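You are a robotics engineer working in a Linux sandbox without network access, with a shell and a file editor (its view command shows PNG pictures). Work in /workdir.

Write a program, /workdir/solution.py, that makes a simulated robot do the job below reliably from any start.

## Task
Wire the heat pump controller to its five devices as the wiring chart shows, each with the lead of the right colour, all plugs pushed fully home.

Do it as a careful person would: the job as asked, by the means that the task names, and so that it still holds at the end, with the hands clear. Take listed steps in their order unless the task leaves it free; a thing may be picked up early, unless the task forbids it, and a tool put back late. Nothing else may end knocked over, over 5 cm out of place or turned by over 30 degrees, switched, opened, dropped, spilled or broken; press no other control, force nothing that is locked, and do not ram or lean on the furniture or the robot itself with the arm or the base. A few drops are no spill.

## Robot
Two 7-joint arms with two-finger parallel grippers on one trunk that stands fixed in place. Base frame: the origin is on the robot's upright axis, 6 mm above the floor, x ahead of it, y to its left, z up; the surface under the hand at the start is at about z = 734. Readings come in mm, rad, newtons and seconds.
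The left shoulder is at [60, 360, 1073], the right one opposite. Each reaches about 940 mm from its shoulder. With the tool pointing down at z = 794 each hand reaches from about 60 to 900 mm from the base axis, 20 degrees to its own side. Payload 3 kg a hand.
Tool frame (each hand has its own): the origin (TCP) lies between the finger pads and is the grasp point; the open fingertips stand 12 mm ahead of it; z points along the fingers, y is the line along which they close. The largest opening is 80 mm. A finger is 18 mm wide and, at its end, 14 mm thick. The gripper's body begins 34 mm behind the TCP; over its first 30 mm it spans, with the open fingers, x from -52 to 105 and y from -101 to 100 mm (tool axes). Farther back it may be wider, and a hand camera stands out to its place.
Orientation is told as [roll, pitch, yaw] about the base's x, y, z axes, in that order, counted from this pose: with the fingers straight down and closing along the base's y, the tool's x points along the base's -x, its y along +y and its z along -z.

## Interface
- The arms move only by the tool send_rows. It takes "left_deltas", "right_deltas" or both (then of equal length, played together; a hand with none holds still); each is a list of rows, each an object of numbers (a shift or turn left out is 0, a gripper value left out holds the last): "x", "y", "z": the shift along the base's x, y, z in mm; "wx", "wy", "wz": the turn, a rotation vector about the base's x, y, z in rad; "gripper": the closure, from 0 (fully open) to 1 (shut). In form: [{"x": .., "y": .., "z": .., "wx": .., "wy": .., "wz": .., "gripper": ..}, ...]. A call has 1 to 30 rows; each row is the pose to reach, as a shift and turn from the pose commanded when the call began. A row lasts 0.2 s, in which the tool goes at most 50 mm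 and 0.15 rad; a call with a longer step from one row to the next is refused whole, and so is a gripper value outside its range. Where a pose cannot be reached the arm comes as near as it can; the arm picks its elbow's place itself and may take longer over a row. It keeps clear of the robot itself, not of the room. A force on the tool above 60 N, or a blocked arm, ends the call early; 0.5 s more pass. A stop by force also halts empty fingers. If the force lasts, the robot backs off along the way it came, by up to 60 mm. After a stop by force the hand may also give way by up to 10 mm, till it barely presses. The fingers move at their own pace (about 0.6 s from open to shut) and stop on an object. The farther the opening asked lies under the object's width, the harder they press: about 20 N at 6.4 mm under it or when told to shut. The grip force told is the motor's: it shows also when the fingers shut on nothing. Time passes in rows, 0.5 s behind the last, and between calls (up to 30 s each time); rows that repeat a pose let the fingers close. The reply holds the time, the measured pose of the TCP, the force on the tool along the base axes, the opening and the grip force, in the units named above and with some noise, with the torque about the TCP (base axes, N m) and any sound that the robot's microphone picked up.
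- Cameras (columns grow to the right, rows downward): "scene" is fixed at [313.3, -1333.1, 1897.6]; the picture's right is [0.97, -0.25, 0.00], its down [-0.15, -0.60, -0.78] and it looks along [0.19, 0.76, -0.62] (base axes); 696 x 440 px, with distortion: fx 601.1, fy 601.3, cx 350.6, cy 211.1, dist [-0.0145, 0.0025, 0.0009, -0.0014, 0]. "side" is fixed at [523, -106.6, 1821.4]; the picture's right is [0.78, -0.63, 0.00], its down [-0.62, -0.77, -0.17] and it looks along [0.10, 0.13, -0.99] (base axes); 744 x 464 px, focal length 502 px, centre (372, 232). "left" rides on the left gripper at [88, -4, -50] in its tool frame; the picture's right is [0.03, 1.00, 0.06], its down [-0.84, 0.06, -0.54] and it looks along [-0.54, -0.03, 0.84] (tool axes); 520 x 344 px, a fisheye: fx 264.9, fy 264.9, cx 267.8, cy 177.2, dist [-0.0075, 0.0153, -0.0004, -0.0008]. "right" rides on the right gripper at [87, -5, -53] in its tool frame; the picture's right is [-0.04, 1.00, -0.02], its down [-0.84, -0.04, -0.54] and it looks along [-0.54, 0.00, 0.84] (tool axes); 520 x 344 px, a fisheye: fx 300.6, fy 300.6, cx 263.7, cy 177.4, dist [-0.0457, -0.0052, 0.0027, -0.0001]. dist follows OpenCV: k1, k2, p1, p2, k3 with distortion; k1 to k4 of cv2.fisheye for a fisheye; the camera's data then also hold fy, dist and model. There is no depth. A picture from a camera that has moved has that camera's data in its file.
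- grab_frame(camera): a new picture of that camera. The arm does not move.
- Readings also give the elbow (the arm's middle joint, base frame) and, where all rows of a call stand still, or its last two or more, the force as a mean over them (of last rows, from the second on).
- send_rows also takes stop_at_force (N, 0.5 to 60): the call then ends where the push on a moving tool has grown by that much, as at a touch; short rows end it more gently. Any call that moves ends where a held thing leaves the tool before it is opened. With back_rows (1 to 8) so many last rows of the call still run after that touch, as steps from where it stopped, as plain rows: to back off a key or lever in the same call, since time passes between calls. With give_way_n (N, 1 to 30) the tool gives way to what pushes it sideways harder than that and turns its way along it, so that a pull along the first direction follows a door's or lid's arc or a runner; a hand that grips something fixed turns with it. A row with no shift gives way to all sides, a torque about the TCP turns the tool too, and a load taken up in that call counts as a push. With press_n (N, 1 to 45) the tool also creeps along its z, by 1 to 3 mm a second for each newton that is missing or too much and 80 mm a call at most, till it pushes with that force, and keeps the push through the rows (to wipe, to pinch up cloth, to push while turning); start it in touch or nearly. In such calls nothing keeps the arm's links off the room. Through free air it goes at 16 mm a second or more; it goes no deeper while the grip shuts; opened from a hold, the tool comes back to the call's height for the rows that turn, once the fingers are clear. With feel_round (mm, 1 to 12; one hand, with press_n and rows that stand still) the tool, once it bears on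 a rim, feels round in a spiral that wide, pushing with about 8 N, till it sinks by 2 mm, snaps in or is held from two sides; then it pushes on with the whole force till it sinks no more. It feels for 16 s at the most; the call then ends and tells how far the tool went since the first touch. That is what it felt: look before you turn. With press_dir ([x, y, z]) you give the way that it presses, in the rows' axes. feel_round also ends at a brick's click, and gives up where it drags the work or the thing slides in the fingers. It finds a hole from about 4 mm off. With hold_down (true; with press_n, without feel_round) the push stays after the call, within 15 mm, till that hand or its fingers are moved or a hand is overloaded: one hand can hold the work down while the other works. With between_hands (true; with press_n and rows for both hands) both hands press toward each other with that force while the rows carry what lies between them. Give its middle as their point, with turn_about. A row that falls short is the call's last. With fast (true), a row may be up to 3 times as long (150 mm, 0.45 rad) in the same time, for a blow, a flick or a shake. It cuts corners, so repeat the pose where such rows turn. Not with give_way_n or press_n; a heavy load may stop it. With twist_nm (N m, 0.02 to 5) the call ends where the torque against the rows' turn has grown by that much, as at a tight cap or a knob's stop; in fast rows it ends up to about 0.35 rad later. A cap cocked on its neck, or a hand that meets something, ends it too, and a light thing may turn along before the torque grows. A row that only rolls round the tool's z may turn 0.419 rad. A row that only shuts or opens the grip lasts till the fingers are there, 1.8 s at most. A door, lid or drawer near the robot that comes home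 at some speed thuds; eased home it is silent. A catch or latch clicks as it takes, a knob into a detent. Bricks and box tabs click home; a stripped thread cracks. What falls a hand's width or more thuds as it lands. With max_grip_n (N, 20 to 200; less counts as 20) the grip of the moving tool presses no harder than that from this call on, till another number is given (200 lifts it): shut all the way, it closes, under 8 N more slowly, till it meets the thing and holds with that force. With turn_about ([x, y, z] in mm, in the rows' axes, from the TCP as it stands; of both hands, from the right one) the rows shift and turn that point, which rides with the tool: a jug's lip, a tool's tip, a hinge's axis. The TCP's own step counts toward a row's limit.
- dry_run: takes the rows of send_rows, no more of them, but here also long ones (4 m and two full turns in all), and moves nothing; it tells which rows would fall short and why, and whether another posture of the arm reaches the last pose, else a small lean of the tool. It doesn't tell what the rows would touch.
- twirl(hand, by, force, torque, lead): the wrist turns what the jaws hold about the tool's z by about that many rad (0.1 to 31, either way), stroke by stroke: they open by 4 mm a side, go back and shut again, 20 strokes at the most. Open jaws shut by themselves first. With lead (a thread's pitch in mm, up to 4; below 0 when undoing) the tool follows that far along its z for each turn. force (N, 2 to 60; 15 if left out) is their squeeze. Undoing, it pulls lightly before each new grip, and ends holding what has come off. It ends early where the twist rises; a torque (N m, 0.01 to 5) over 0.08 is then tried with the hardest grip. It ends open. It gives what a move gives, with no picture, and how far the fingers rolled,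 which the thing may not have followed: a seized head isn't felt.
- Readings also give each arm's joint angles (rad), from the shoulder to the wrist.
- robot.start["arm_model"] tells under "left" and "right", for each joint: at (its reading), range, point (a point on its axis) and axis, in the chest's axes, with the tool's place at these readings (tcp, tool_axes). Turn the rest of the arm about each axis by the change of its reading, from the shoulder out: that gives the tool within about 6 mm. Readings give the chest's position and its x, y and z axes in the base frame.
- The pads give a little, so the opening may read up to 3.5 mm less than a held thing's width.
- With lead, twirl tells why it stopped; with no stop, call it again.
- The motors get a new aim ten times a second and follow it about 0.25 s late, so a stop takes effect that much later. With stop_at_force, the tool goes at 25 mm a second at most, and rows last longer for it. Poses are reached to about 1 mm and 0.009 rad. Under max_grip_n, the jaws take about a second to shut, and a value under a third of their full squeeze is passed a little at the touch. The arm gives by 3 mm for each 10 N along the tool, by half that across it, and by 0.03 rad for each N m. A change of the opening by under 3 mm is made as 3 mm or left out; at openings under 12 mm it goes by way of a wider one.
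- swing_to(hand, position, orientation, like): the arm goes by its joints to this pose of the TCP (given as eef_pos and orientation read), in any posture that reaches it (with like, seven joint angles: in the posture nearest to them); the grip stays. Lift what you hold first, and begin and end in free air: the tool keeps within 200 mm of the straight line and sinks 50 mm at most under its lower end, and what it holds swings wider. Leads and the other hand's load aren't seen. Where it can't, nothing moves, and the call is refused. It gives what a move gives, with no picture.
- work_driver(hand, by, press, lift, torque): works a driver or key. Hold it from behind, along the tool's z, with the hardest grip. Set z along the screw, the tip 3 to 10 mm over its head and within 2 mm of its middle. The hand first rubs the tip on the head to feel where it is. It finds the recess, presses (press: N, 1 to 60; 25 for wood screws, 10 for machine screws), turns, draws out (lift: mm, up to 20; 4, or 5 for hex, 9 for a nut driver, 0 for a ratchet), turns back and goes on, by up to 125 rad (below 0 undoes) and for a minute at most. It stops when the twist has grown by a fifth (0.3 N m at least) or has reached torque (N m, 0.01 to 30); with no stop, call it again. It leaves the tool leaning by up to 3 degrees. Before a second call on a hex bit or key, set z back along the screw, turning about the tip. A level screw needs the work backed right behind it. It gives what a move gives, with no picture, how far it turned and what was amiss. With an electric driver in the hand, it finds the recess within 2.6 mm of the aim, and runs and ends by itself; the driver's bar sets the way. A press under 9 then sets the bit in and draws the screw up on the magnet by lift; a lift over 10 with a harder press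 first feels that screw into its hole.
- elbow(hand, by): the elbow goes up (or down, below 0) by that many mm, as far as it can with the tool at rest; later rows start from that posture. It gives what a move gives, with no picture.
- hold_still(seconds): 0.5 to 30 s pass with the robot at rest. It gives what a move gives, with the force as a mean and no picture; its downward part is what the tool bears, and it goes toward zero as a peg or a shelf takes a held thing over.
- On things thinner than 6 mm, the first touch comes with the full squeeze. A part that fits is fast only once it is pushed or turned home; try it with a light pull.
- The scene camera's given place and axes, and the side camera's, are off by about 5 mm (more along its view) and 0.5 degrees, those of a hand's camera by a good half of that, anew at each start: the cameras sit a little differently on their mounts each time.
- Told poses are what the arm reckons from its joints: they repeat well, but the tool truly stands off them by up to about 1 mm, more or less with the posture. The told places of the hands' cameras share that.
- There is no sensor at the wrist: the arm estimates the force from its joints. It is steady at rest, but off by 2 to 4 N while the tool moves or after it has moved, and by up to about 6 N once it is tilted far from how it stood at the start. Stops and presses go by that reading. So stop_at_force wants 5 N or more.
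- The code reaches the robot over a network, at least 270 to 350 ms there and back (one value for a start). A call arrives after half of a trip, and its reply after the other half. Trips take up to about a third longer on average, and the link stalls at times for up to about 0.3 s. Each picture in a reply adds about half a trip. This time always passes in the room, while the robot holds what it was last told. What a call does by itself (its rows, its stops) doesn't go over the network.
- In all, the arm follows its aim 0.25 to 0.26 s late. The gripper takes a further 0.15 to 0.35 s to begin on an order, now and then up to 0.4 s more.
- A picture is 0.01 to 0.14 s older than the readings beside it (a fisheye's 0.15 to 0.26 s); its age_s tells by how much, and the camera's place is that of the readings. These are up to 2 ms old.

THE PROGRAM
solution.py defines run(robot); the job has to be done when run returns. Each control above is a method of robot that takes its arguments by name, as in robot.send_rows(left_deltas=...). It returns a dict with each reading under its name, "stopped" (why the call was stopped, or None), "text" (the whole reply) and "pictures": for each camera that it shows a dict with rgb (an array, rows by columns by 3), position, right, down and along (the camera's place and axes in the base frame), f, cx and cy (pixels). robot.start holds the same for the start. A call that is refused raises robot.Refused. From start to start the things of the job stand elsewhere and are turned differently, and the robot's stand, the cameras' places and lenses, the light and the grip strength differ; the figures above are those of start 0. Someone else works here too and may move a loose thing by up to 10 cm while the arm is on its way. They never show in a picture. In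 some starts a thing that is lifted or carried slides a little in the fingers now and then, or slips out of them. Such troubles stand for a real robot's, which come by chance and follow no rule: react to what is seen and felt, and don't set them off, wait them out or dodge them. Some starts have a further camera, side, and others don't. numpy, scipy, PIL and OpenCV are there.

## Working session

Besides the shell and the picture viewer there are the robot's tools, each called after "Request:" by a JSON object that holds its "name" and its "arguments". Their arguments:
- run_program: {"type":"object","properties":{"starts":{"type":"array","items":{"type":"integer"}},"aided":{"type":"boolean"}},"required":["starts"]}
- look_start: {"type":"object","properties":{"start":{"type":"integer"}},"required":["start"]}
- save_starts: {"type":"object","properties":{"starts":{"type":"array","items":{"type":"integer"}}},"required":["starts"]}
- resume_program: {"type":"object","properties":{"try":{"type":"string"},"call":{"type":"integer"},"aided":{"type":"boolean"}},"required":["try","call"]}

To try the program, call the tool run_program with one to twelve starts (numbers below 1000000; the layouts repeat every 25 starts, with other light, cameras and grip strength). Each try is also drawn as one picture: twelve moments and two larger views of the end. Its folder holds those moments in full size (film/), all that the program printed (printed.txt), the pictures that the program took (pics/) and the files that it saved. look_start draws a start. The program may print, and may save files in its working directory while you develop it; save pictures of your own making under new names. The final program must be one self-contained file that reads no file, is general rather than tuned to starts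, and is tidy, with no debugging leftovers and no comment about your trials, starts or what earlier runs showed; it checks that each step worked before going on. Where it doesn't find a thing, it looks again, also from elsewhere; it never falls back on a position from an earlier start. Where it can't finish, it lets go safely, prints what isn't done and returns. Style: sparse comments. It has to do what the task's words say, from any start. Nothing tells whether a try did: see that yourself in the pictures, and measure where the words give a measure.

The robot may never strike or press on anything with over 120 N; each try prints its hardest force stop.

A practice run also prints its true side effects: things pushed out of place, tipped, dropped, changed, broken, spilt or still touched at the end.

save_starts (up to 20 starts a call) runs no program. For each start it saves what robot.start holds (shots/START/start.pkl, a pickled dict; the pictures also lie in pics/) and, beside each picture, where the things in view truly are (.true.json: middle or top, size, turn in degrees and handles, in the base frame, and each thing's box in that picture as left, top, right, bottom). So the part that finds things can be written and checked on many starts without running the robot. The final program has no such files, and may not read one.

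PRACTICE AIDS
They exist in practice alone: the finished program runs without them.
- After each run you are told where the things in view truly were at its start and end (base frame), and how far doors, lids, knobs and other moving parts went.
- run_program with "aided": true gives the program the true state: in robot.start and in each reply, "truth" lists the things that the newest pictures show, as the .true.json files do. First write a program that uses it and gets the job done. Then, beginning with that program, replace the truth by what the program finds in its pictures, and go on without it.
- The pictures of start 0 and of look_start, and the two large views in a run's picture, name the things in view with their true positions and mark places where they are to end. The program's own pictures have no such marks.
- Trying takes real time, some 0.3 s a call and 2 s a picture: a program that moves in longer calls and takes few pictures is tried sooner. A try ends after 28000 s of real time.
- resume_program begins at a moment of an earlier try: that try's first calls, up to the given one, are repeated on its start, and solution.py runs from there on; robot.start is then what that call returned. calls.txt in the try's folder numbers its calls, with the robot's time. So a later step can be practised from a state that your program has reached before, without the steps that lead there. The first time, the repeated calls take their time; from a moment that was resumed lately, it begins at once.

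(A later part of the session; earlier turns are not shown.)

```bash
cd /workdir && cat src/f_plan.py
```

```text
# ---------------------------------------------------------------- planning

CORD_LENGTH = 470.0
HOME_GAP = 19.7
INSERT_LEANS = (0.18, 0.26, 0.34)
BARRED = 100.0

Grip = collections.namedtuple("Grip", "hand pose opening point length cost")
Step = collections.namedtuple("Step", "action plug grip jack target cost")


def tip_drop(lean):
    """How far the fingertips reach below the TCP."""
    return 12 * np.cos(lean) + 9 * abs(np.sin(lean))


def grip_pose(row, point, yaw, lean, floor):
    """The pose that has a point between the pads, with the fingertips at least `floor` above the table."""
    rise = max((row.table + floor + tip_drop(lean) - point[2]) * (row.gap(point) < row.depth + 20), 5.0)
    return pose(point + rise * (UP - np.tan(lean) * direction(yaw)), yaw, lean)


def hand_outline():
    """Points on the lower edges of the hand in tool axes, and how each moves along y as the jaws open."""
    points = [(x, y, z, 0) for x, z in ((21, -34), (-21, -34), (28, -80), (-28, -80)) for y in np.linspace(-101, 101, 9)]
    points += [(x, sign * y, z, 0) for x, y, z in ((-52, 17, -46), (106, 25, -38), (70, 25, -58)) for sign in (1, -1)]
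    points += [(x, sign * y, z, sign / 2) for x in (-9, 9) for y, z in ((0, 12), (14, 12), (27, -24)) for sign in (1, -1)]
    return np.array(points, float)


HAND_OUTLINE = hand_outline()


def hand_distances(poses, openings, points):
    """For each pose and point, the distance from the jaws with the room between them, and from the rest of the hand."""
    x, y, z = np.moveaxis((points - poses[:, None, :3]) @ tool_axes(*poses[:, 3:].T), -1, 0).astype(np.float32)
    y, most = abs(y), np.maximum.reduce
    jaws = most([abs(x) - 9, y - openings[:, None] / 2 - 14 - np.clip(-0.6 * (z + 2), 0, 13), z - 12])
    body = most([abs(x) - 22, y - 101, z + 34])
    cameras = most([x - 107, -52 - x, y - 24, z + 38 + np.clip(0.64 * (100 - x), 0, 8)])
    return jaws, np.minimum(body, cameras)


def cheapest(steps):
    return min((step for step in steps if step.cost < BARRED), key=lambda step: step.cost, default=None)


class Planner:
    """Picks the next step: plug in what can be gripped well, or first move what cannot."""

    def __init__(self, row, wiring, scene, setbacks):
        self.row, self.wiring, self.scene, self.setbacks = row, wiring, scene, setbacks
        self.places = {}

    def crowding(self, poses, openings, plugs, cords):
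        """A cost for what the hand would meet in each pose."""
        outline = HAND_OUTLINE[:, :3] + openings[:, None, None] * HAND_OUTLINE[:, 3:] * [0, 1, 0]
        outline = outline @ tool_axes(*poses[:, 3:].T).transpose(0, 2, 1) + poses[:, None, :3]
        room = np.minimum(self.row.clearance(outline).min(1),
                          outline[:, HAND_OUTLINE[:, 3] == 0, 2].min(1) - self.row.table - 3)
        cost = np.where(room < 2.5, BARRED, ramp(room, 7, 2.5))
        free = np.flatnonzero(cost < BARRED)
        raised = ramp(cords[:, 2] - self.row.table, 4, 10)
        spines = np.reshape([plug.spine() for plug in plugs], (-1, 3))
        radii = np.tile([3, 4, 7, 7, 7, 7, 7.7, 7, 3, 2], len(plugs))
        for part in np.array_split(free, len(free) // 200 + 1) if len(free) else ():
            jaws, rest = hand_distances(poses[part], openings[part], cords)
            cost[part] += (ramp(jaws, 4, -2) * (1.5 + 2 * raised)).max(1, initial=0)
            cost[part] += ramp(rest, 0, -25).max(1, initial=0)
            jaws, rest = hand_distances(poses[part], openings[part], spines)
            cost[part] += 12 * ramp(np.minimum(jaws, rest) - radii, 3, -4).max(1, initial=0) ** 2
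        return cost

    def cords_near(self, plug, own, points):
        """The cord points round some places, without those along `own` that belong to the plug's lead."""
        cords = [cord[cKDTree(own).query(cord)[0] > 6] if colour == plug.colour else cord
                 for colour, cord in self.scene.cords.items()]
        cords = np.concatenate(cords)
        return cords[cKDTree(points).query(cords)[0] < 125]

    def grips(self, plug, choices, own, plugs):
        """Rates choices of (pose, opening, point, length of cord to the plug, cost) for both hands."""
        poses, openings, points, lengths, costs = map(np.array, zip(*choices))
        costs = costs + self.crowding(poses, openings, plugs, self.cords_near(plug, own, points))
        for failed in self.setbacks:
            same = np.linalg.norm(points - failed.grip.point, axis=1) < 15
            costs += same * np.where(abs(wrap(poses[:, 5] - failed.grip.pose[5])) < 0.2, 1.5, 0.7)
        grips = []
        for hand in HANDS:
            turned, spare = reach(hand, poses)
            total = costs + 0.5 * ramp(spare, 25, 0) + 0.1 * abs(turned[:, 5]) - 0.0005 * SIDE[hand] * poses[:, 1]
            grips += [Grip(hand, turned[k], openings[k], points[k], lengths[k], total[k])
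                      for k in np.flatnonzero((spare > 0) & (costs < BARRED))]
        return sorted(grips, key=lambda grip: grip.cost)

    def body_grips(self, plug):
        rise = plug.rise
        choices = []
        for lean, skew, along, aside in itertools.product(
                INSERT_LEANS, np.arange(-4, 5) * 0.19, (-1, -5, 3), (0, -2.5, 2.5)):
            yaw = heading(plug.axis) + skew
            point = plug.centre + (along - 5 * abs(skew)) * plug.axis
            opening = 2 * (9 * np.tan(abs(skew)) + 7.7 / np.cos(skew) + 4.5)
            cost = 2 * lean + 2.2 * skew ** 2 + 0.1 * abs(along + 1) + 0.12 * abs(aside) + 2 * abs(rise)
            middle = point + aside * direction(yaw + np.pi / 2)
            choices.append((grip_pose(self.row, middle, yaw, np.clip(lean + rise, -0.3, 0.5), 1.3),
                            opening, point, 0.0, cost))
        return self.grips(plug, choices, self.scene.path(plug)[:6], self.others(plug))

    def cord_grips(self, plug, places):
        """Grips at these places of the cord's path. Their length is below 0 where the plug is behind the hand."""
        path, grips = self.scene.path(plug), []
        mates = [self.scene.path(other) for other in self.mates(plug)]
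        for k in (k for k in places if k < len(path) - 2):
            along, choices = path[k - 2] - path[k + 2], []
            doubled = any(np.linalg.norm(mate[:64 - k] - path[k], axis=1).min() < 10 for mate in mates)
            slope = np.arcsin(unit(along)[2])
            for lean, skew, sign in itertools.product((0, 0.3, -0.3, -0.55), np.arange(-3, 4) * 0.33, (1, -1)):
                opening = 2 * (9 * np.tan(abs(skew)) + 6.5 / np.cos(skew) + 1)
                cost = abs(lean) + 1.6 * skew ** 2 + 2 * slope ** 2 + 2 * doubled
                choices.append((grip_pose(self.row, path[k], heading(sign * along) + skew, lean, -0.3),
                                opening, path[k], sign * (20.0 + 6 * k), cost))
            found = self.grips(plug, choices, path[max(k - 6, 0):k + 7], self.scene.plugs)
            for hand in HANDS:
                grips += [grip for grip in found if grip.hand == hand][:1]
        return grips

    def mates(self, plug):
        return [other for other in self.others(plug) if other.colour == plug.colour]

    def others(self, plug):
        return [other for other in self.scene.plugs if other is not plug]

    def open_jacks(self, plug):
        return [jack for jack in self.wiring[plug.colour] if jack not in self.scene.plugged]

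    def peril(self, plug):
        """From 0 to 1: how easily the plug could roll off the table."""
        return ramp(self.row.depth - self.row.gap(plug.centre), 70, 25)

    def spare_at_jack(self, hand, jack, lean):
        pressed = self.row.jacks[jack] - (HOME_GAP - 7) * self.row.normal + 7 * UP
        return reach(hand, pose(pressed, self.row.yaw, lean))[1][0]

    def strain(self, plug, jack):
        """A cost for how much going to this jack would disturb the lead's other plug, if that is loose."""
        cost, goal = 0.0, self.row.jacks[jack]
        for mate in self.mates(plug):
            if mate in self.scene.loose:
                its_side = np.sign(np.cross(plug.axis, mate.centre - plug.centre)[2])
                crossed = ramp(its_side * (self.row.side(goal) - self.row.side(mate.centre)), -60, 60)
                cost += 5 * self.peril(mate) + crossed + ramp(np.linalg.norm(goal - mate.centre), 280, 450) * 2
        return cost

    def insertions(self, plug, grips):
        steps = []
        for jack, hand in itertools.product(self.open_jacks(plug), HANDS):
            if self.spare_at_jack(hand, jack, INSERT_LEANS[-1]) < 0:
                continue
            strain = self.strain(plug, jack)
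            for grip in [grip for grip in grips if grip.hand == hand][:80]:
                lean = -grip.pose[4] - plug.rise
                spare = self.spare_at_jack(hand, jack, lean)
                twist = 2 * ramp(abs(grip.pose[5] - self.row.yaw), 2.6, 3.8) * (len(self.open_jacks(plug)) - 0.8)
                if spare > 0 and 0.15 < lean < 0.45:
                    steps.append(Step("plug_in", plug, grip, jack, None, grip.cost + strain + twist + ramp(spare, 12, 0)))
        return steps

    def place_costs(self, plug, centres, yaws):
        """How hard the plug would be to pick up and plug in from each of these places."""
        poses = np.array([grip_pose(self.row, centre, yaw, 0.2, 1.3) for centre, yaw in zip(centres, yaws)])
        others = self.others(plug)
        cords = self.cords_near(plug, self.scene.path(plug)[:45], centres)
        cost = np.minimum(self.crowding(poses, np.full(len(poses), 34.0), others, cords), 6)
        things = np.concatenate([cords] + [other.spine() for other in others])
        cost += ramp(cKDTree(things[:, :2]).query(centres[:, :2])[0], 45, 10)
        gaps = self.row.gap(centres)
        cost += 2 * ramp(gaps, 115, 45) + 8 * ramp(self.row.depth - gaps, 110, 10) ** 2
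        hands = [hand for hand in HANDS
                 if any(self.spare_at_jack(hand, jack, INSERT_LEANS[-1]) > 0 for jack in self.open_jacks(plug))]
        spare = np.max([reach(hand, poses)[1] for hand in hands or HANDS], 0)
        return cost + 3 * ramp(spare, 25, 0) + 0.01 * np.maximum(-spare, 0)

    def tether_costs(self, plug, points, length):
        """A cost for taking the cord, so far from the plug, to places where it pulls at the lead's other end."""
        cost = np.zeros(len(points))
        for mate in self.mates(plug):
            slack = CORD_LENGTH - length - np.linalg.norm(points - mate.centre + 40 * mate.axis, axis=1)
            cost += ramp(slack, 120, 0) if mate in self.scene.loose else BARRED * (slack < 50)
        return cost

    def carry(self, plug, grip):
        """The best step that lays the plug down elsewhere."""
        row, length = self.row, abs(grip.length)
        sides = [row.side(plug.centre)] + [row.side(row.jacks[jack]) for jack in self.open_jacks(plug)]
        places = itertools.product(np.arange(95, row.depth - 55, 22), np.arange(min(sides) - 66, max(sides) + 67, 22),
                                   row.yaw + np.arange(-4, 5) * 0.5)
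        centres, yaws = map(np.array, zip(*[(row.point(gap, side, 8.5), yaw) for gap, side, yaw in places]))
        points = centres - 0.95 * length * direction(yaws, 0 * yaws).T
        lean, floor = (0.0, 14) if length else (np.clip(-grip.pose[4] - plug.rise, 0, 0.36), 2.5)
        poses, spare = reach(grip.hand, [grip_pose(row, point, yaw + np.pi * (grip.length < 0), lean, floor)
                                         for point, yaw in zip(points, yaws)])
        trail = centres - self.scene.path(plug)[:42][-1]
        moved = np.linalg.norm(centres - plug.centre, axis=1)
        if plug not in self.places:
            self.places[plug] = self.place_costs(plug, centres, yaws)
        cost = (self.places[plug] + self.tether_costs(plug, points, length)
                + self.tether_costs(plug, centres + length * UP, length)
                + self.crowding(poses, np.full(len(poses), 24.0), self.others(plug), np.zeros((0, 3)))
                + BARRED * (spare < 5) + 2 * ramp(row.gap(points) - row.depth, -50, 30)
                + 0.002 * moved + 3 * (moved < 30) + 0.4 * abs(wrap(yaws - np.arctan2(trail[:, 1], trail[:, 0])))
                + 0.15 * (poses[:, 5] - grip.pose[5]) ** 2)
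        neglect = sum(5 * max(self.peril(mate) - self.peril(plug), 0) for mate in self.mates(plug))
        total = 1.2 + grip.cost + 0.006 * length + neglect + cost.min()
        return Step("lay_down", plug, grip, None, poses[cost.argmin()], total)

    def best_step(self, plug):
        grips = self.body_grips(plug)
        steps = self.insertions(plug, grips)
        if min((step.cost for step in steps), default=BARRED) > 3:
            by_cord = sorted(self.cord_grips(plug, range(3, 36, 2)), key=lambda grip: grip.cost + 0.006 * abs(grip.length))
            for hand in HANDS:
                for choices, count in ((grips, 1), (by_cord, 3)):
                    steps += [self.carry(plug, grip) for grip in [grip for grip in choices if grip.hand == hand][:count]]
        return cheapest(steps)

    def haul(self, plug):
        """A step that draws in the cord of a seated plug whose mate is out of sight."""
        row, steps = self.row, []
        for grip, sign in itertools.product(self.cord_grips(plug, range(22, 62)), (1, -1)):
            point = row.point(150, row.side(plug.centre) + sign * min(0.62 * abs(grip.length), 160), 10)
            target = grip_pose(row, point, grip.pose[5], 0.0, 18)
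            cords = self.cords_near(plug, self.scene.path(plug), [point])
            cost = self.crowding(target[None], np.array([20.0]), self.others(plug), cords)[0]
            cost += 0.03 * max(300 - abs(grip.length), 0) + BARRED * (reach(grip.hand, target)[1][0] < 0)
            steps.append(Step("haul_in", plug, grip, None, target, grip.cost + cost))
        return cheapest(steps)

    def push(self, jack):
        """A step that takes a plug by its boot and pushes it home."""
        plug, choices = self.scene.plugged[jack], []
        point = plug.centre - (10.25 * self.row.scale + 12) * self.row.normal
        for lean in INSERT_LEANS:
            choices.append((grip_pose(self.row, point, self.row.yaw, lean, 0), 20.0, point, 20.0, lean))
        grips = self.grips(plug, choices, self.scene.path(plug)[:8], self.others(plug))
        return cheapest([Step("push_home", plug, grip, jack, None, grip.cost) for grip in grips
                         if self.spare_at_jack(grip.hand, jack, -grip.pose[4]) > -12])

    def rank(self, step, last):
        """Plugs that may fall come first, and leads whose cord would cover other plugs come late."""
        row, colour = self.row, step.plug.colour
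        span = row.side(row.jacks[list(self.wiring[colour])])
        covered = sum(0.3 + 1.5 * ramp(row.gap(other.centre), 170, 60) for other in self.scene.loose
                      if other.colour != colour and span.min() - 40 < row.side(other.centre) < span.max() + 40)
        urgency = 4 * self.peril(step.plug) * len(self.open_jacks(step.plug)) ** 2
        if step.action == "push_home":
            urgency = 20
        elif step.action == "haul_in":
            urgency = 8 if row.gap(self.scene.path(step.plug)[-1]) > row.depth - 15 else -8
        tried = sum(failed.plug.colour == colour for failed in self.setbacks)
        return 0.5 * step.cost + covered - urgency + 0.4 * tried - (colour == last)

    def next_step(self, unseated, last):
        steps = [self.best_step(plug) for plug in self.scene.loose] + [self.push(jack) for jack in unseated]
        steps += [self.haul(plug) for plug in self.scene.plugged.values() if not self.mates(plug)]
        note('options', ' '.join('%s%s%s%.1f/%.1f' % (s.plug.colour[0], s.action[0].upper(), 'c' * bool(s.grip.length), s.cost, self.rank(s, last)) for s in steps if s))
        return min(filter(None, steps), key=lambda step: self.rank(step, last), default=None)
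```

```bash
cd /workdir && cat src/a_geom.py src/d_leads.py
```

```text
import collections
import copy
import itertools
import re

import cv2
import numpy as np
from scipy import ndimage
from scipy.optimize import least_squares, linear_sum_assignment
from scipy.sparse import coo_matrix
from scipy.sparse.csgraph import connected_components
from scipy.spatial import cKDTree
from scipy.spatial.transform import Rotation

HANDS = ("left", "right")
UP = np.array([0.0, 0.0, 1.0])
TOOL_DOWN = np.diag([-1.0, 1.0, -1.0])


def unit(v):
    v = np.asarray(v, float)
    return v / np.maximum(np.linalg.norm(v, axis=-1, keepdims=True), 1e-12)


def wrap(angle):
    return (angle + np.pi) % (2 * np.pi) - np.pi


def heading(v):
    return float(np.arctan2(v[1], v[0]))


def direction(yaw, rise=0.0):
    return np.array([np.cos(yaw) * np.cos(rise), np.sin(yaw) * np.cos(rise), np.sin(rise)])


def turn(rotvec):
    return Rotation.from_rotvec(rotvec).as_matrix()


def turn_between(start, end):
    return Rotation.from_matrix(end @ start.T).as_rotvec()


def tool_axes(roll, pitch, yaw):
    return Rotation.from_euler("xyz", np.transpose([roll, pitch, yaw])).as_matrix() @ TOOL_DOWN


class View:
    """One picture with its camera model."""

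    def __init__(self, picture):
        self.rgb = np.ascontiguousarray(picture["rgb"], dtype=np.uint8)
        self.height, self.width = self.rgb.shape[:2]
        self.pos = np.array(picture["position"], float)
        u, _, vt = np.linalg.svd(np.array([picture[k] for k in ("right", "down", "along")], float).T)
        self.axes = u @ vt
        self.focal = np.array([picture["f"], picture.get("fy", picture["f"])], float)
        self.centre = np.array([picture["cx"], picture["cy"]], float)
        self.fisheye = picture.get("model") == "fisheye"
        self.dist = np.array(picture.get("dist", np.zeros(5)), float)
        self.hand = self.tcp = self.tool = self.opening = self.rings = self.layers = None

    def remounted(self, mount):
        """The view with its camera shifted (mm, tool axes) and turned (mrad) on the hand."""
        view = copy.copy(self)
        view.pos, view.axes = self.pos + self.tool @ mount[:3], self.axes @ turn(mount[3:] / 1000)
        return view

    def _bend(self, theta):
        k, t2 = self.dist, theta * theta
        return theta * (1 + t2 * (k[0] + t2 * (k[1] + t2 * (k[2] + t2 * k[3]))))

    def project(self, points):
        c = (np.asarray(points, float) - self.pos) @ self.axes
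        if self.fisheye:
            r = np.maximum(np.hypot(c[..., 0], c[..., 1]), 1e-9)
            xy = c[..., :2] * (self._bend(np.minimum(np.arctan2(r, c[..., 2]), 1.5)) / r)[..., None]
        else:
            xy = c[..., :2] / np.maximum(c[..., 2:], 1e-3)
            r2 = np.minimum((xy ** 2).sum(-1, keepdims=True), 2.0)
            xy = xy * (1 + r2 * (self.dist[0] + r2 * self.dist[1]))
        return xy * self.focal + self.centre

    def rays(self, pixels):
        xy = (np.asarray(pixels, float) - self.centre) / self.focal
        r = np.maximum(np.linalg.norm(xy, axis=-1, keepdims=True), 1e-9)
        if self.fisheye:
            theta = r.copy()
            for _ in range(8):
                theta += r - self._bend(theta)
            c = np.concatenate([xy / r * np.sin(theta), np.cos(theta)], -1)
        else:
            xy = xy / (1 + r ** 2 * (self.dist[0] + r ** 2 * self.dist[1]))
            c = unit(np.concatenate([xy, np.ones_like(r)], -1))
        return c @ self.axes.T

    def on_plane(self, pixels, point, normal=UP):
        d = self.rays(pixels)
        return self.pos + d * (((np.asarray(point) - self.pos) @ normal) / (d @ normal))[..., None]

    def sample(self, points, image=None):
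        px = self.project(points).astype(np.float32)
        image = self.rgb if image is None else image
        return cv2.remap(image, px[..., 0], px[..., 1], cv2.INTER_LINEAR)


def grid(origin, right, down, xs, ys):
    return origin + np.asarray(xs)[None, :, None] * right + np.asarray(ys)[:, None, None] * down


def meet(origins, rays):
    """The point nearest to all rays."""
    across = np.eye(3) - rays[:, :, None] * rays[:, None, :]
    return np.linalg.solve(across.sum(0), np.einsum("nij,nj->i", across, origins))


# ---------------------------------------------------------------- leads

COLOURS = ("red", "green", "blue", "yellow", "white")
TINTS = {"red": (1, -1, 0), "green": (-1, 1, 0), "blue": (-1, 0, 1), "yellow": (0.5, 0.5, -1), "white": (0.3, 0.3, 0.4)}
DARK, BARE, ANY_LEAD, SHOWN = range(5, 9)


def ramp(value, low, high):
    return np.clip((value - low) / (high - low), 0, 1)


def beside_hand(view):
    """The pixels that the gripper does not hide."""
    mask = np.zeros((view.height, view.width), np.uint8)
    mask[1:-1, 1:-1] = 1
    half = view.opening / 2
    for sign in (1, -1):
        for ys, zs in (((half - 1, half + 16), (-8, 13)), ((half - 1, half + 30), (-34, -4))):
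            corners = np.array(list(itertools.product((-11, 11), sign * np.array(ys), zs))) @ view.tool.T + view.tcp
            cv2.fillConvexPoly(mask, cv2.convexHull(np.int32(view.project(corners))), 0)
    rim = view.project(np.array([[22, y, -32] for y in range(-100, 101, 20)]) @ view.tool.T + view.tcp)
    cv2.fillPoly(mask, [np.int32(np.r_[rim, rim[[-1, 0]] + [0, view.height]])], 0)
    return mask * (cv2.erode(cv2.blur(view.rgb.max(-1), (9, 9)), np.ones((15, 15))) > 5)


def classify(view, row):
    """Gives the view layers, 0 to 1, for each colour of lead, for black and for bare table."""
    shown = beside_hand(view)
    spots = grid(row.origin, row.right, -row.normal, np.arange(-500, 500, 8), np.arange(20, 250, 8))
    on_table = view.sample(spots)[view.sample(spots, shown) > 0]
    table = np.median(on_table if len(on_table) > 40 else view.rgb[shown > 0], 0)
    r, g, b = np.log((cv2.GaussianBlur(np.float32(view.rgb), (0, 0), 0.6) + 8) / np.float32(table + 8)).transpose(2, 0, 1)
    warm, cold = r - g, b - g
    leads = [ramp(warm + 0.35 * cold, 0.42, 0.85),
             ramp(np.minimum(-warm, -cold), 0.07, 0.35),
             ramp(cold - 0.3 * warm, 0.14, 0.42),
             ramp(-cold, 0.35, 0.8) * ramp(warm, 0, 0.15) * ramp(-cold - warm, -0.1, 0.1) * ramp(r, -0.2, 0.1),
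             ramp(r, 0.25, 0.55) * ramp(b, -0.12, 0.08) * ramp(warm, 0.04, 0.12) * ramp(warm, 0.65, 0.5)]
    bare = ramp(np.hypot(warm, cold), 0.2, 0.08) * ramp(g, 0.55, 0.3)
    dark = ramp(np.maximum(np.maximum(r - 0.3, g), b), -0.3, -0.75) * (1 - np.max(leads, 0)) * (1 - 0.6 * bare)
    view.layers = np.float32(np.stack(leads + [dark, bare, np.max(leads, 0), shown]) * shown)
    return view


def trace_colour(views, row, colour):
    """Points along the middle of everything thin that has this colour, and how thick it is there."""
    layer = COLOURS.index(colour)
    heights = np.arange(-29.0, 135.0, 1.5)
    votes = []
    for view in views:
        hit = cv2.dilate(0.7 * view.layers[layer] + 0.3 * view.layers[ANY_LEAD], np.ones((3, 3)))
        votes.append((cv2.GaussianBlur(hit, (0, 0), 1.6) - 0.3) * view.layers[SHOWN])
    cloud = [np.zeros((0, 4))]
    for view in views:
        depth = cv2.distanceTransform(np.uint8(view.layers[layer] > 0.4), cv2.DIST_L2, 5)
        smooth = cv2.GaussianBlur(depth, (0, 0), 1.0)
        crests = sum((smooth > np.roll(smooth, (j, i), (0, 1))) & (smooth >= np.roll(smooth, (-j, -i), (0, 1)))
                     for j, i in ((0, 1), (1, 0), (1, 1), (1, -1)))
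        pixels = np.argwhere((crests >= 2) & (depth > 0))[:, ::-1]
        pixels = pixels[view.rays(pixels)[:, 2] < -0.45]
        if not len(pixels):
            continue
        rays = view.rays(pixels)
        ranges = (row.table + heights - view.pos[2]) / rays[:, 2:]
        points = view.pos + ranges[..., None] * rays[:, None]
        support = sum(other.sample(points, vote) for other, vote in zip(views, votes) if other is not view)
        support *= (heights > 0) | (row.gap(points) > row.depth)
        best = np.arange(len(rays)), np.argmax(support - 0.002 * abs(heights), axis=1)
        radii = (depth[pixels[:, 1], pixels[:, 0]] - 0.5) * ranges[best] / view.focal[0]
        kept = (support[best] > 0.5) & (radii < 16) & (row.clearance(points[best]) > 2) & (row.gap(points[best]) > -60)
        cloud.append(np.c_[points[best], radii][kept])
    cloud = np.concatenate(cloud)
    cloud = cloud[cKDTree(cloud[:, :3]).query_ball_point(cloud[:, :3], 4.0, return_length=True) >= 5]
    cloud = cloud[supported(cloud[:, :3], row)]
    return cloud[:, :3], cloud[:, 3]


def supported(points, row):
    """Which points belong to a long strand that rests on the table or hangs from a jack."""
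    pairs = cKDTree(points).query_pairs(12.0, output_type="ndarray")
    count, strands = connected_components(coo_matrix((np.ones(len(pairs)), pairs.T), (len(points),) * 2), False)
    borne = (abs(points[:, 2] - row.table - 7) < 9) | (cKDTree(row.jacks - 50 * row.normal).query(points)[0] < 12)
    real = [k for k in range(count)
            if borne[strands == k].any() and np.linalg.norm(np.ptp(points[strands == k], axis=0)) > 40]
    return borne | (cKDTree(points[np.isin(strands, real)]).query(points)[0] < 30)


def thinned(points, spacing):
    """One mean point for each occupied cell."""
    cell = np.unique(np.floor(points / spacing), axis=0, return_inverse=True)[1].ravel()
    return np.stack([np.bincount(cell, column) for column in points.T], 1) / np.bincount(cell)[:, None]


class Plug:
    """A plug: the middle of its coloured body, and the way that its pin points."""

    def __init__(self, colour, centre, axis, score=1.0):
        self.colour, self.centre, self.axis, self.score = colour, centre, axis, score
        self.rise = float(np.arcsin(axis[2])) if abs(axis[2]) > 0.1 else 0.0

    def spine(self, start=-18.0, end=27.0):
        return self.centre + np.linspace(start, end, 10)[:, None] * self.axis

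    def distance(self, points):
        offset = points - self.centre
        return np.linalg.norm(offset - np.clip(offset @ self.axis, -18, 27)[..., None] * self.axis, axis=-1)


def plug_marks():
    """Spots on and round a plug (along, across, toward the eye) and what colour, black and table count there."""
    marks = [(s, u, np.sqrt(49 - u * u), 1.0, -0.3, -0.3) for s in (-8, 0, 8.5) for u in (-5.5, 0, 5.5)]
    marks += [(s, 0, r, -1.0, 2.0, -0.5) for s, r in ((-13, 4), (-15, 3.6), (-17, 3.3))]
    marks += [(s, 0, 2, 0.7, 0, -0.3) for s in (-23, -27)]
    marks += [(s, u, np.sqrt(59 - u * u), -0.6, 0, -0.6) for s in (13.5, 18) for u in (-5.5, 0, 5.5)]
    marks += [(s, 0, 1.7, 0, 0, -0.6) for s in (23, 27)]
    marks += [(s, sign * u, 0, -0.35, -0.15, 0.15) for sign in (1, -1)
              for s, u in ((-25, 6), (-17, 7), (-6, 9.5), (6, 9.5), (16, 10.5), (26, 6))]
    return np.array(marks)


PLUG_MARKS = plug_marks()


def plug_scores(views, row, colour, centres, axes):
    """How well the pictures show a plug in each of these places; about 1 at best."""
    spots, weights = PLUG_MARKS[:, :3, None] * row.scale, PLUG_MARKS[:, 3:].copy()
    if colour == "white":
        weights[PLUG_MARKS[:, 0] > 11, 0] *= 0.2
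    total, count = 0.0, 0.1 * len(views)
    for view in views:
        sight = view.pos - centres
        across = np.cross(axes, unit(sight))
        clarity = (across ** 2).sum(-1) * np.minimum(300 / np.linalg.norm(sight, axis=-1), 1.5) ** 2
        across = unit(across)
        points = centres[:, None] + sum(spots[:, k] * way[:, None]
                                        for k, way in enumerate((axes, across, np.cross(across, axes))))
        seen = view.sample(points, np.dstack(view.layers[[COLOURS.index(colour), DARK, BARE, SHOWN]]))
        total = total + clarity * (seen[..., :3] * weights).sum((1, 2))
        count = count + clarity * seen[..., 3].mean(1)
    return total / count / 14


def search(rate, guess, spreads):
    """The parameters round a guess that are rated best, and their rating."""
    random = np.random.default_rng(0)
    mean, scatter = np.asarray(guess, float), np.diag(spreads) ** 2
    for _ in range(9):
        trials = random.multivariate_normal(mean, scatter, 160, method="cholesky")
        ratings = rate(trials)
        best = trials[np.argsort(-ratings)[:20]]
        scatter = 0.2 * scatter + 0.8 * (best - mean).T @ (best - mean) / len(best)
        mean = best.mean(0)
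    return mean, float(ratings.max())


def refine_plug(views, row, plug):
    def rate(q):
        q[:, 2] = np.maximum(q[:, 2], row.table + 5.5 + 12 * abs(np.sin(q[:, 4])))
        return plug_scores(views, row, plug.colour, q[:, :3], direction(q[:, 3], q[:, 4]).T) - 0.1 * abs(q[:, 4])

    q, rating = search(rate, np.r_[plug.centre, heading(plug.axis), np.arcsin(plug.axis[2])], [3, 3, 3, 0.2, 0.15])
    return Plug(plug.colour, q[:3], direction(*q[3:]), rating + 0.1 * abs(q[4]))


def held_plug(view, row, guess):
    """The plug between the pads, from the outline of its coloured body."""
    tint = np.log(np.float32(view.rgb) + 10) @ np.float32(TINTS[guess.colour])
    rims = [(-9.6, 7.0, angle, 1) for angle in np.linspace(-np.pi - 0.2, 0.2, 16) if abs(np.cos(angle)) > 0.4]
    rims += [(10.25, 7.0, angle, 1) for angle in np.linspace(0, np.pi, 14)]
    rims += [(-10.25, 4.5, angle, -1) for angle in np.linspace(-0.2, np.pi + 0.2, 12)]
    along, radius, angle, outward = np.array(rims).T[..., None]

    def places(q):
        return guess.centre + q[..., :3] @ [row.normal, row.right, UP], direction(row.yaw + 0 * q[..., 3], q[..., 3]).T

    def rate(q):
        centres, axes = (part[:, None] for part in places(q))
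        radial = np.cos(angle) * row.right + np.sin(angle) * np.cross(row.right, axes)
        edges = 0.0
        for width in (0.5, 1.2):
            on, off = (view.sample(centres + row.scale * (along * axes + (radius + step) * radial), tint)
                       for step in (-width * outward, width * outward))
            edges = edges + np.tanh((on - off) / 0.5).mean(1) / 2
        return edges - 0.01 * ((q / [5, 1, 3, 0.12]) ** 2).sum(1)

    q, rating = search(rate, search(rate, np.zeros(4), [5, 0.7, 2.5, 0.08])[0], [2, 0.3, 0.7, 0.05])
    return Plug(guess.colour, *places(q), rating)


def find_plugs(views, row, colour, thick_points, known):
    """The plugs of one lead besides the known ones."""
    if not len(thick_points) or len(known) >= 2:
        return []
    seeds = thinned(thick_points, 4.0)[:300]
    seeds = np.concatenate([seeds + shift for shift in ([0, 0, 0], [5, 0, 0], [-5, 0, 0], [0, 5, 0], [0, -5, 0])])
    ways = np.array([direction(yaw, rise) for rise, count in ((0, 24), (0.5, 12), (-0.5, 12), (-1.0, 8))
                     for yaw in np.arange(count) * 2 * np.pi / count])
    guesses = []
    for part in np.array_split(thinned(seeds, 3.5), 4):
        if len(part):
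            scores = plug_scores(views, row, colour, np.repeat(part, len(ways), 0), np.tile(ways, (len(part), 1)))
            guesses += [Plug(colour, seed, ways[line.argmax()], line.max())
                        for seed, line in zip(part, scores.reshape(len(part), -1))]

    def apart(plug, others, room):
        return all(np.linalg.norm(plug.centre - other.centre) > room for other in others)

    tried, fitted, plugs = list(known), [], list(known)
    for guess in sorted(guesses, key=lambda plug: -plug.score):
        if guess.score > 0.15 and len(fitted) < 6 and apart(guess, tried + fitted, 8):
            tried.append(guess)
            fitted.append(refine_plug(views, row, guess))
    for plug in sorted(fitted, key=lambda plug: -plug.score):
        if plug.score > 0.42 and apart(plug, plugs, 11.5):
            plugs.append(plug)
    return plugs[len(known):2]


def follow_cord(plug, cord):
    """Points 6 mm apart along the cord, from the plug on."""
    path, way, blind = [plug.centre - 20 * plug.axis], -plug.axis, 0
    while len(path) < 66 and blind < 5:
        offset = cord - path[-1]
        ahead, aside = offset @ way, np.linalg.norm(np.cross(offset, way), axis=1)
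        near = (ahead > 4) & (ahead < 15) & (aside < 2.5 + 0.55 * ahead)
        blind = 0 if near.any() else blind + 1
        if near.any():
            way = unit(np.exp(-(aside[near] / ahead[near] / 0.5) ** 2) @ offset[near])
        path.append(path[-1] + 6 * way)
    return np.array(path[:len(path) - blind])


def table_depth(views, row):
    """How far the table reaches in front of the faces."""
    gaps = np.arange(400.0, 150.0, -2)
    spots = grid(row.origin, -row.normal, row.right, gaps, np.arange(-400, 400, 8))
    bare, shown = (sum(view.sample(spots, view.layers[layer]) for view in views).sum(0) for layer in (BARE, SHOWN))
    return float(gaps[np.argmax(bare > 0.7 * shown + 10)])


def plug_at_jack(views, row, colour, jack):
    """The best fit of a plug that stands straight in this jack."""
    centres = row.jacks[jack] - np.arange(15.0, 32.0, 0.2)[:, None] * row.normal
    scores = plug_scores(views, row, colour, centres, np.tile(row.normal, (len(centres), 1)))
    return Plug(colour, centres[ndimage.gaussian_filter1d(scores, 4).argmax()], row.normal, float(scores.max()))


class Scene:
    """The leads as a set of pictures shows them."""

    def __init__(self, views, row, wiring):
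        self.plugged, self.loose, self.cords = {}, [], {}
        for colour, jacks in wiring.items():
            fits = {jack: plug_at_jack(views, row, colour, jack) for jack in jacks}
            plugged = {jack: plug for jack, plug in fits.items() if plug.score > 0.22}
            points, radii = trace_colour(views, row, colour)
            self.plugged.update(plugged)
            self.loose += find_plugs(views, row, colour, points[radii > 4.2], list(plugged.values()))
            self.cords[colour] = thinned(points, 3.0)
            note('jackfit', colour, [(round(p.score, 2), round(float(row.gap(p.centre)), 1)) for p in fits.values()])
        for plug in self.plugs:
            for colour, spine in ((plug.colour, plug.spine()), ("white", plug.spine(12))):
                self.cords[colour] = self.cords[colour][cKDTree(spine).query(self.cords[colour])[0] > 10.5]

    @property
    def plugs(self):
        return self.loose + list(self.plugged.values())

    def path(self, plug):
        return follow_cord(plug, self.cords[plug.colour])
```

```bash
cd /workdir && cat src/b_jacks.py src/c_chart.py; cat tools/build.sh tools/debug_tail.py tools/brief.sh
```

```text
# ---------------------------------------------------------------- jacks

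RING_OUTER, RING_INNER = 9.2, 4.6
PORT_PITCH = 48.0
JACK_HEIGHT = 43.7


def face_axes(yaw):
    """Inward normal and rightward axis of an upright face."""
    return direction(yaw), direction(yaw - np.pi / 2)


def ring_score(patch):
    """How much each pixel of a 1 mm grid looks like the middle of a gold ring with a dark core."""
    p = np.log(patch.astype(np.float32) + 12)
    light = cv2.GaussianBlur((p[..., 0] + p[..., 1]) / 2, (0, 0), 0.7)
    gold = light - cv2.GaussianBlur(p[..., 2], (0, 0), 0.7)
    inner, outer = [], []
    for a in np.arange(8) * np.pi / 4:
        on, off = ((round(r * np.sin(a)), round(r * np.cos(a))) for r in (7.0, 12.0))
        inner.append(np.roll(light, on, (0, 1)) - light)
        outer.append(np.roll(gold, on, (0, 1)) - np.roll(gold, off, (0, 1)))
    inner, outer = np.sort(inner, 0)[1], np.sort(outer, 0)[1]
    return np.sqrt(np.clip(inner / 0.5, 0, 1) * np.clip(outer / 0.25, 0, 1))


def fit_ring(view, point, yaw, reach=6):
    """The ring near a point, in one picture: its middle pixel, or None."""
    normal, right = face_axes(yaw)
    sight = unit(point - view.pos)
    if sight @ normal < 0.3:
        return None
    span = np.arange(-reach - 14.0, reach + 15.0)
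    score = ring_score(view.sample(grid(point, right, UP, span, span)))[14:-14, 14:-14]
    score = cv2.GaussianBlur(score, (0, 0), 0.8)
    j, i = np.unravel_index(score.argmax(), score.shape)
    if score[j, i] < 0.2:
        return None
    middle = point + (i - reach) * right + (j - reach) * UP
    corners = view.project(grid(middle, right, UP, [-12, 12], [-12, 12])).reshape(-1, 2)
    low, high = np.floor(corners.min(0)).astype(int), np.ceil(corners.max(0)).astype(int) + 1
    if low.min() < 0 or high[0] > view.width or high[1] > view.height:
        return None
    pixels = np.stack(np.meshgrid(np.arange(low[0] - 3, high[0] + 3), np.arange(low[1] - 3, high[1] + 3)), -1)
    flat = (view.on_plane(pixels, middle, normal) - middle) @ np.stack([right, UP], 1)
    used = np.linalg.norm(flat, axis=-1)[3:-3, 3:-3] < 12.0
    seen = view.rgb[low[1]:high[1], low[0]:high[0]][used].astype(float)
    soft = 0.3 * np.linalg.norm(middle - view.pos) / view.focal[0]
    if len(seen) < 60:
        return None

    def misfit(q):
        r = np.linalg.norm(flat - q[:2], axis=-1)
        discs = [cv2.GaussianBlur(np.tanh((size * q[2] - r) / (2 * soft)), (7, 7), 0.6)[3:-3, 3:-3][used]
                 for size in (RING_OUTER, RING_INNER, 0.55 * RING_INNER)]
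        basis = np.stack(discs + [np.ones(len(seen))], 1)
        return (seen - basis @ np.linalg.lstsq(basis, seen, rcond=None)[0]).ravel()

    fit = least_squares(misfit, [0, 0, 1.0], bounds=([-3, -3, 0.7], [3, 3, 1.3]), x_scale=[1, 1, 0.1], max_nfev=15)
    quality = 1 - (fit.fun ** 2).sum() / ((seen - seen.mean(0)) ** 2).sum()
    if quality < 0.82 or abs(fit.x[2] - 1) > 0.2:
        return None
    return view.project(middle + fit.x[0] * right + fit.x[1] * UP)


def spot_rings(view):
    """Rings in one picture, as points whose distance is only a guess from their size."""
    spots = []
    for depth in 90 * 1.2 ** np.arange(10):
        ys = np.arange(-1.0, 1.0, 1 / (200 + depth)) * (200 + depth)
        zs = np.arange(700.0, 880.0) - view.pos[2]
        points = grid(view.pos + [depth, 0, 0], direction(np.pi / 2), UP, ys, zs)
        score = cv2.GaussianBlur(ring_score(view.sample(points)), (0, 0), 1.2)
        peaks = (score > 0.3) & (score == cv2.dilate(score, np.ones((15, 15))))
        spots += [(score[j, i], points[j, i]) for j, i in np.argwhere(peaks)]
    found = []
    for _, point in sorted(spots, key=lambda spot: -spot[0])[:80]:
        if all(unit(point - view.pos) @ unit(other - view.pos) < np.cos(0.02) for other in found):
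            pixel = fit_ring(view, point, 0.0, 2)
            if pixel is not None:
                found.append(view.on_plane(pixel, point, direction(0)))
    return found


def find_jacks(views):
    """Rings on which several pictures agree and that stand in one row, from left to right."""
    spots = [(k, view.pos, point) for k, view in enumerate(views) for point in view.rings]
    if len(spots) < 4:
        return np.zeros((0, 3))
    owner, origins, guesses = map(np.array, zip(*spots))
    rays, ranges = unit(guesses - origins), np.linalg.norm(guesses - origins, axis=1)
    offers = []
    for pair in map(list, itertools.combinations(range(len(spots)), 2)):
        if rays[pair[0]] @ rays[pair[1]] < np.cos(0.25) and np.linalg.norm(np.subtract(*guesses[pair])) < 120:
            point = meet(origins[pair], rays[pair])
            miss = np.linalg.norm(np.cross(point - origins, rays), axis=1)
            agree = (miss < 8) & (abs(np.linalg.norm(point - origins, axis=1) / ranges - 1) < 0.25)
            offers.append((len(set(owner[agree])) - miss[agree].sum() / 16, agree))
    taken, points = np.zeros(len(spots), bool), []
    for _, agree in sorted(offers, key=lambda offer: -offer[0]):
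        if len(set(owner[agree])) >= 2 and not (agree & taken).any():
            taken |= agree
            point = meet(origins[agree], rays[agree])
            if all(np.linalg.norm(point - other) > 25 for other in points):
                points.append(point)
    points, best = np.reshape(points, (-1, 3)), np.zeros((0, 3))
    for a, b in itertools.combinations(points, 2):
        line = points[np.linalg.norm(np.cross(points - a, unit(b - a)), axis=1) < 15]
        best = line if len(line) > len(best) else best
    return best[np.argsort(-best[:, 1])]


def row_yaw(jacks):
    return -float(np.arctan(np.polyfit(jacks[:, 1], jacks[:, 0], 1)[0]))


def calibrate(views, jacks):
    """Adjusts the jacks and the mounts of both hand cameras until all pictures agree."""
    yaw = row_yaw(jacks)
    sights = []
    for view in views:
        pixels = {j: fit_ring(view, jack, yaw, 8) for j, jack in enumerate(jacks)}
        seen = [j for j in pixels if pixels[j] is not None]
        if seen:
            sights.append((view, seen, np.array([pixels[j] for j in seen])))

    def misfit(q):
        mounts, points = dict(zip(HANDS, q[:12].reshape(2, 6))), q[12:].reshape(-1, 3)
        parts = [(view.remounted(mounts[view.hand]).project(points[seen]) - pixels).ravel() / 0.4
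                 for view, seen, pixels in sights]
        return np.concatenate(parts + [q[:12] / np.tile([3, 3, 3, 6, 6, 6], 2), (points - jacks).ravel() / 30])

    q = least_squares(misfit, np.r_[np.zeros(12), jacks.ravel()], loss="soft_l1").x
    counts = np.bincount([j for _, seen, _ in sights for j in seen], minlength=len(jacks))
    return dict(zip(HANDS, q[:12].reshape(2, 6))), q[12:].reshape(-1, 3)[counts >= 3]


class Row:
    """The line of jacks: the controller's ports and the devices beside it."""

    def __init__(self, jacks):
        self.jacks = jacks
        self.yaw = row_yaw(jacks)
        self.normal, self.right = face_axes(self.yaw)
        spans = np.linalg.norm(jacks[4:] - jacks[:-4], axis=1)
        first = int(spans.argmin())
        self.ports = list(range(first, first + 5))
        self.devices = [j for j in range(len(jacks)) if j not in self.ports]
        self.scale = float(np.clip(spans[first] / 4 / PORT_PITCH, 0.9, 1.1))
        self.table = float(jacks[:, 2].mean() - JACK_HEIGHT * self.scale)
        self.depth = None

    @property
    def origin(self):
        return np.r_[self.jacks[self.ports[2], :2], self.table]

    def point(self, gap, side, height):
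        """A point so far in front of the faces, to the left of the middle port and above the table."""
        return self.origin - gap * self.normal - side * self.right + height * UP

    def gap(self, points):
        return (self.origin - points) @ self.normal

    def side(self, points):
        return (self.origin - points) @ self.right

    def clearance(self, points):
        """How far the points are from the controller and the devices; below 0 inside them."""
        gap, side, height = self.gap(points), self.side(points), points[..., 2] - self.table
        blocks = [(0.0, 132, 92, 1), (700, 300, 250, -15), (-700, 300, 250, -15)]
        for middle in self.side(self.jacks[self.devices]):
            blocks += [(middle, 32, 78, 1), (middle, 38, 140, -28)]
        return np.min([np.maximum(np.maximum(gap - front, abs(side - middle) - half * self.scale),
                                  height - top * self.scale) for middle, half, top, front in blocks], 0)


# ---------------------------------------------------------------- chart

INK_HUES = {"red": 0, "yellow": 48, "green": 135, "blue": 220}


def label_pictures(views, row, middle, half_width, half_height):
    """A label on a face, seen straight on at 2 px a mm, from the pictures that show it largest."""
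    xs, ys = (np.arange(-size, size, 0.5) * row.scale for size in (half_width, half_height))
    points, patches = grid(middle, row.right, -UP, xs, ys), []
    for view in views:
        corners = view.project(points[[0, 0, -1, -1], [0, -1, -1, 0]]).astype(np.float32)
        if (corners > 0).all() and (corners < [view.width, 0.66 * view.height]).all():
            patches.append((cv2.contourArea(corners), view.sample(points).astype(np.float32).max(-1)))
    return [patch for _, patch in sorted(patches, key=lambda patch: -patch[0])[:3]]


def lettering(strip):
    """The white letters of a dark box, as dark letters with a narrow margin."""
    grey = strip.mean(-1)
    ground, ink = np.percentile(grey, [20, 97])
    rows, columns = np.nonzero(grey > (ground + ink) / 2 - 1e-3)
    letters = grey[rows.min():rows.max() + 1, columns.min():columns.max() + 1]
    return -np.pad(letters, len(letters) // 8, constant_values=ground)


def likeness(letters, patches):
    scores = [0.0, 0.0]
    for patch in patches:
        best = 0.0
        for height, stretch in itertools.product(range(14, len(patch) - 3), (0.97, 1.03)):
            width = round(height * stretch * letters.shape[1] / letters.shape[0])
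            if max(width, height) > 0.35 * patch.shape[1] and width < patch.shape[1]:
                template = cv2.resize(letters, (width, height), interpolation=cv2.INTER_AREA)
                best = max(best, cv2.matchTemplate(patch, template, cv2.TM_CCOEFF_NORMED).max())
        scores.append(best)
    return np.mean(sorted(scores)[-2:])


def line_colour(strip):
    profile = np.median(strip, 1) / np.percentile(strip, 85, axis=(0, 1))
    ink = profile[np.argmax(np.ptp(profile, axis=1))]
    if np.ptp(ink) < 0.12:
        return "white"
    hue = cv2.cvtColor(np.float32([[ink]]), cv2.COLOR_RGB2HSV)[0, 0, 0]
    return min(INK_HUES, key=lambda name: abs(wrap(np.radians(hue - INK_HUES[name]))))


def chart_lines(view, row):
    """Each line of the chart in one picture: its digit, the colour of its lead and its device name."""
    tops, digit, line, name = 6 + 35 * np.arange(5), (8, 45), (45, 226), (226, 352)
    layout = np.ones((178, 359), np.float32)
    for top, (left, right) in itertools.product(tops, (digit, name)):
        layout[top:top + 29, left:right] = 0
        layout[top + 5:top + 24, left + 11:right - 11] = 0.4
    xs, ys = np.arange(-330, 330, 0.5), np.arange(-180, 180, 0.5)
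    rgb = view.sample(grid(row.point(-150, 0, 200), row.right, -direction(row.yaw, 1.14), xs, ys)).astype(np.float32)
    grey = cv2.blur(rgb.mean(-1), (3, 3))[::2, ::2].copy()
    matches = []
    for size in 1.03 ** np.arange(-8, 9):
        _, score, _, corner = cv2.minMaxLoc(cv2.matchTemplate(
            grey, cv2.resize(layout, None, fx=size, fy=size), cv2.TM_CCOEFF_NORMED))
        matches.append((score, size, corner))
    _, size, (x, y) = max(matches)
    try:
        score, warp = cv2.findTransformECC(layout, grey, np.float32([[size, 0, x], [0, size, y], [0, 0, 1]]),
                                           cv2.MOTION_HOMOGRAPHY, (3, 60, 1e-5), None, 7)
    except cv2.error:
        return []
    if score < 0.5:
        return []
    double = np.diag([2.0, 2.0, 1.0])
    flat = cv2.warpPerspective(rgb, double @ np.linalg.inv(double @ warp), (2 * 359, 2 * 178))

    def cell(top, span):
        return flat[2 * top + 6:2 * top + 53, 2 * span[0] + 7:2 * span[1] - 7]

    return [(lettering(cell(top, digit)), line_colour(cell(top, line)), lettering(cell(top, name))) for top in tops]


def read_chart(views, row):
    """The port and the device's jack for each colour, or None where the chart cannot be read."""
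    labels = ([label_pictures(views, row, row.jacks[j] + 27 * row.scale * UP, 13, 13) for j in row.ports],
              [label_pictures(views, row, row.jacks[j] + 21.5 * row.scale * UP, 28, 10) for j in row.devices])
    readings = []
    for view in sorted(views, key=lambda view: -view.axes[2, 2])[:2]:
        lines = chart_lines(view, row)
        if len({colour for _, colour, _ in lines}) == 5:
            digits, colours, names = zip(*lines)
            tables = [np.array([[likeness(letters, label) for label in shown] for letters in written])
                      for written, shown in zip((digits, names), labels)]
            ports, devices = (linear_sum_assignment(-table)[1] for table in tables)
            score = min(tables[0][range(5), ports].mean(), tables[1][range(5), devices].mean())
            note('chart', colours, ports, devices, tables[0][range(5), ports], tables[1][range(5), devices], np.sort(tables[1])[:, -2])
            readings.append((score, {colour: (row.ports[port], row.devices[device])
                                     for colour, port, device in zip(colours, ports, devices)}))
    score, wiring = max(readings, key=lambda reading: reading[0], default=(0, None))
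    return wiring if score > 0.62 else None
#!/bin/bash
cd /workdir
if [ "$1" = final ]; then cat src/*.py | grep -v -E '^\s*note\(' > solution.py; else cat src/*.py $2 tools/debug_tail.py > solution.py; fi
python3 -m py_compile solution.py && wc -l solution.py


import pickle as _pickle, sys as _sys, traceback as _tb, time as _time
class _Spy:
    def __init__(s,robot):
        s._r=robot; s.start=robot.start; s.Refused=robot.Refused; s.n=0; s.f=open('log.pkl','wb'); s.truth={}
        _pickle.dump(('start',{},robot.start),s.f)
    def __getattr__(s,name):
        def call(**kw):
            r=getattr(s._r,name)(**kw); s.n+=1
            q=dict(r)
            q['pictures']={c:{**p,'rgb':cv2.imencode('.png',np.asarray(p['rgb'],np.uint8))[1]} for c,p in r.get('pictures',{}).items()}
            _pickle.dump((name,kw,q),s.f); s.f.flush()
            odd=[l[:110] for l in r['text'].split('\n') if l.startswith(('heard','stopped')) or 'out of reach' in l or 'went since' in l]
            if odd and name!='dry_run': print('      [%d]'%s.n,odd)
            return r
        return call
_run=run
_scenes=[]
def note(*a):
    if a[0]=='scene':
        _,job,sc,st=a; row=job.row; P=lambda p:(p.colour,p.centre,p.axis,p.score)
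        _scenes.append(dict(n=_spy.n,jacks=row.jacks,depth=row.depth,mounts=job.arms.mounts,wiring=job.wiring,cords=sc.cords,loose=[P(p) for p in sc.loose],plugged={j:P(p) for j,p in sc.plugged.items()},
            seated=dict(job.seated),step=st and (P(st.plug),tuple(st.grip),st.jack,st.target,st.cost,st.action)))
        _pickle.dump(_scenes,open('scenes.pkl','wb'))
        a=['STEP',len(_scenes)-1,'t=%.0f'%job.arms.reply['time_s'],'in',len(sc.plugged),'loose',len(sc.loose)]
        if st: a+=[st.plug.colour,'at gap %.0f side %.0f h %.0f hd %.0f rise %.2f'%(row.gap(st.plug.centre),row.side(st.plug.centre),st.plug.centre[2]-row.table,np.degrees(heading(st.plug.axis)-row.yaw),st.plug.rise),
            st.grip.hand,st.action,st.jack if st.jack is not None else 'L%.0f'%st.grip.length,'cost %.1f/%.1f open %.0f lean %.2f'%(st.grip.cost,st.cost,st.grip.opening,-st.grip.pose[4])]
    print('[%d %.0fs]'%(_spy.n,_time.process_time()),*a,flush=True)
def run(robot):
    global _spy
    np.set_printoptions(precision=2,suppress=True,linewidth=170)
    keep=_sys.stdout; _sys.stdout=open('out.txt','w'); _spy=_Spy(robot)
    try: _run(_spy)
    except Exception: _tb.print_exc(file=_sys.stdout); print('CRASH',file=keep)
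    finally: _sys.stdout.flush(); _sys.stdout=keep
#!/bin/bash
# tools/brief.sh RUN [START...]: one line a step
cd /workdir; n=$(printf %03d $1); shift
for d in $(if [ $# = 0 ]; then ls -d runs/${n}_*; else for s in "$@"; do ls -d runs/${n}_start$s; done; fi); do echo "== $d"
python3 - $d <<'P'
import sys,re
cur=None;out=[]
for l in open(sys.argv[1]+'/out.txt'):
    l=l.rstrip()
    m=re.match(r'\[(\d+) \S+ STEP (\d+) t=\d+ in (\d+) loose (\d+)(?: (\w)\w+ at gap (\S+) side (\S+) h (\S+) hd (\S+) rise \S+ (\w)\w+ (\w+) (\S+) cost (\S+) open (\S+))?',l)
    if m:
        g=m.groups(); out.append('%s @%s %s+%s'%(g[1],g[0],g[2],g[3])+(' %s(%s,%s,%s,%s) %s %s %s c%s o%s'%(*g[4:9],g[9].upper(),g[10][:4],*g[11:]) if g[4] else ''))
    elif not out: 
        if 'chart' not in l and 'jackfit' not in l and 'options' not in l: print(l)
    elif ' at ' in l and 'force' in l and 'stopped' not in l: m=re.search(r'at (\S+) force (\S+)',l); out[-1]+=' %s:%.0f%s'%(m[1],float(m[2]),'*' if l.endswith("'snap']") else '')
    elif 'gripped' in l: out[-1]+=' w'+l.split()[-1]
    elif re.search('FAILED|missed|touched early|thud|pop|out of reach|left the|Error|Not done|stopped',l): out[-1]+=' <'+re.search('FAILED|missed|touched early|thud|pop|out of reach|left the|.*Error.*|Not done.*|stopped',l)[0]+'>'
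out=[re.sub(r'( -?[0-9.]+:-?[0-9]+[*]?)+( -?[0-9.]+:-?[0-9]+[*]?)',lambda m:' n%d'%m[0].count(':')+m[2],o) for o in out]
print('\n'.join(out))
P
done
```

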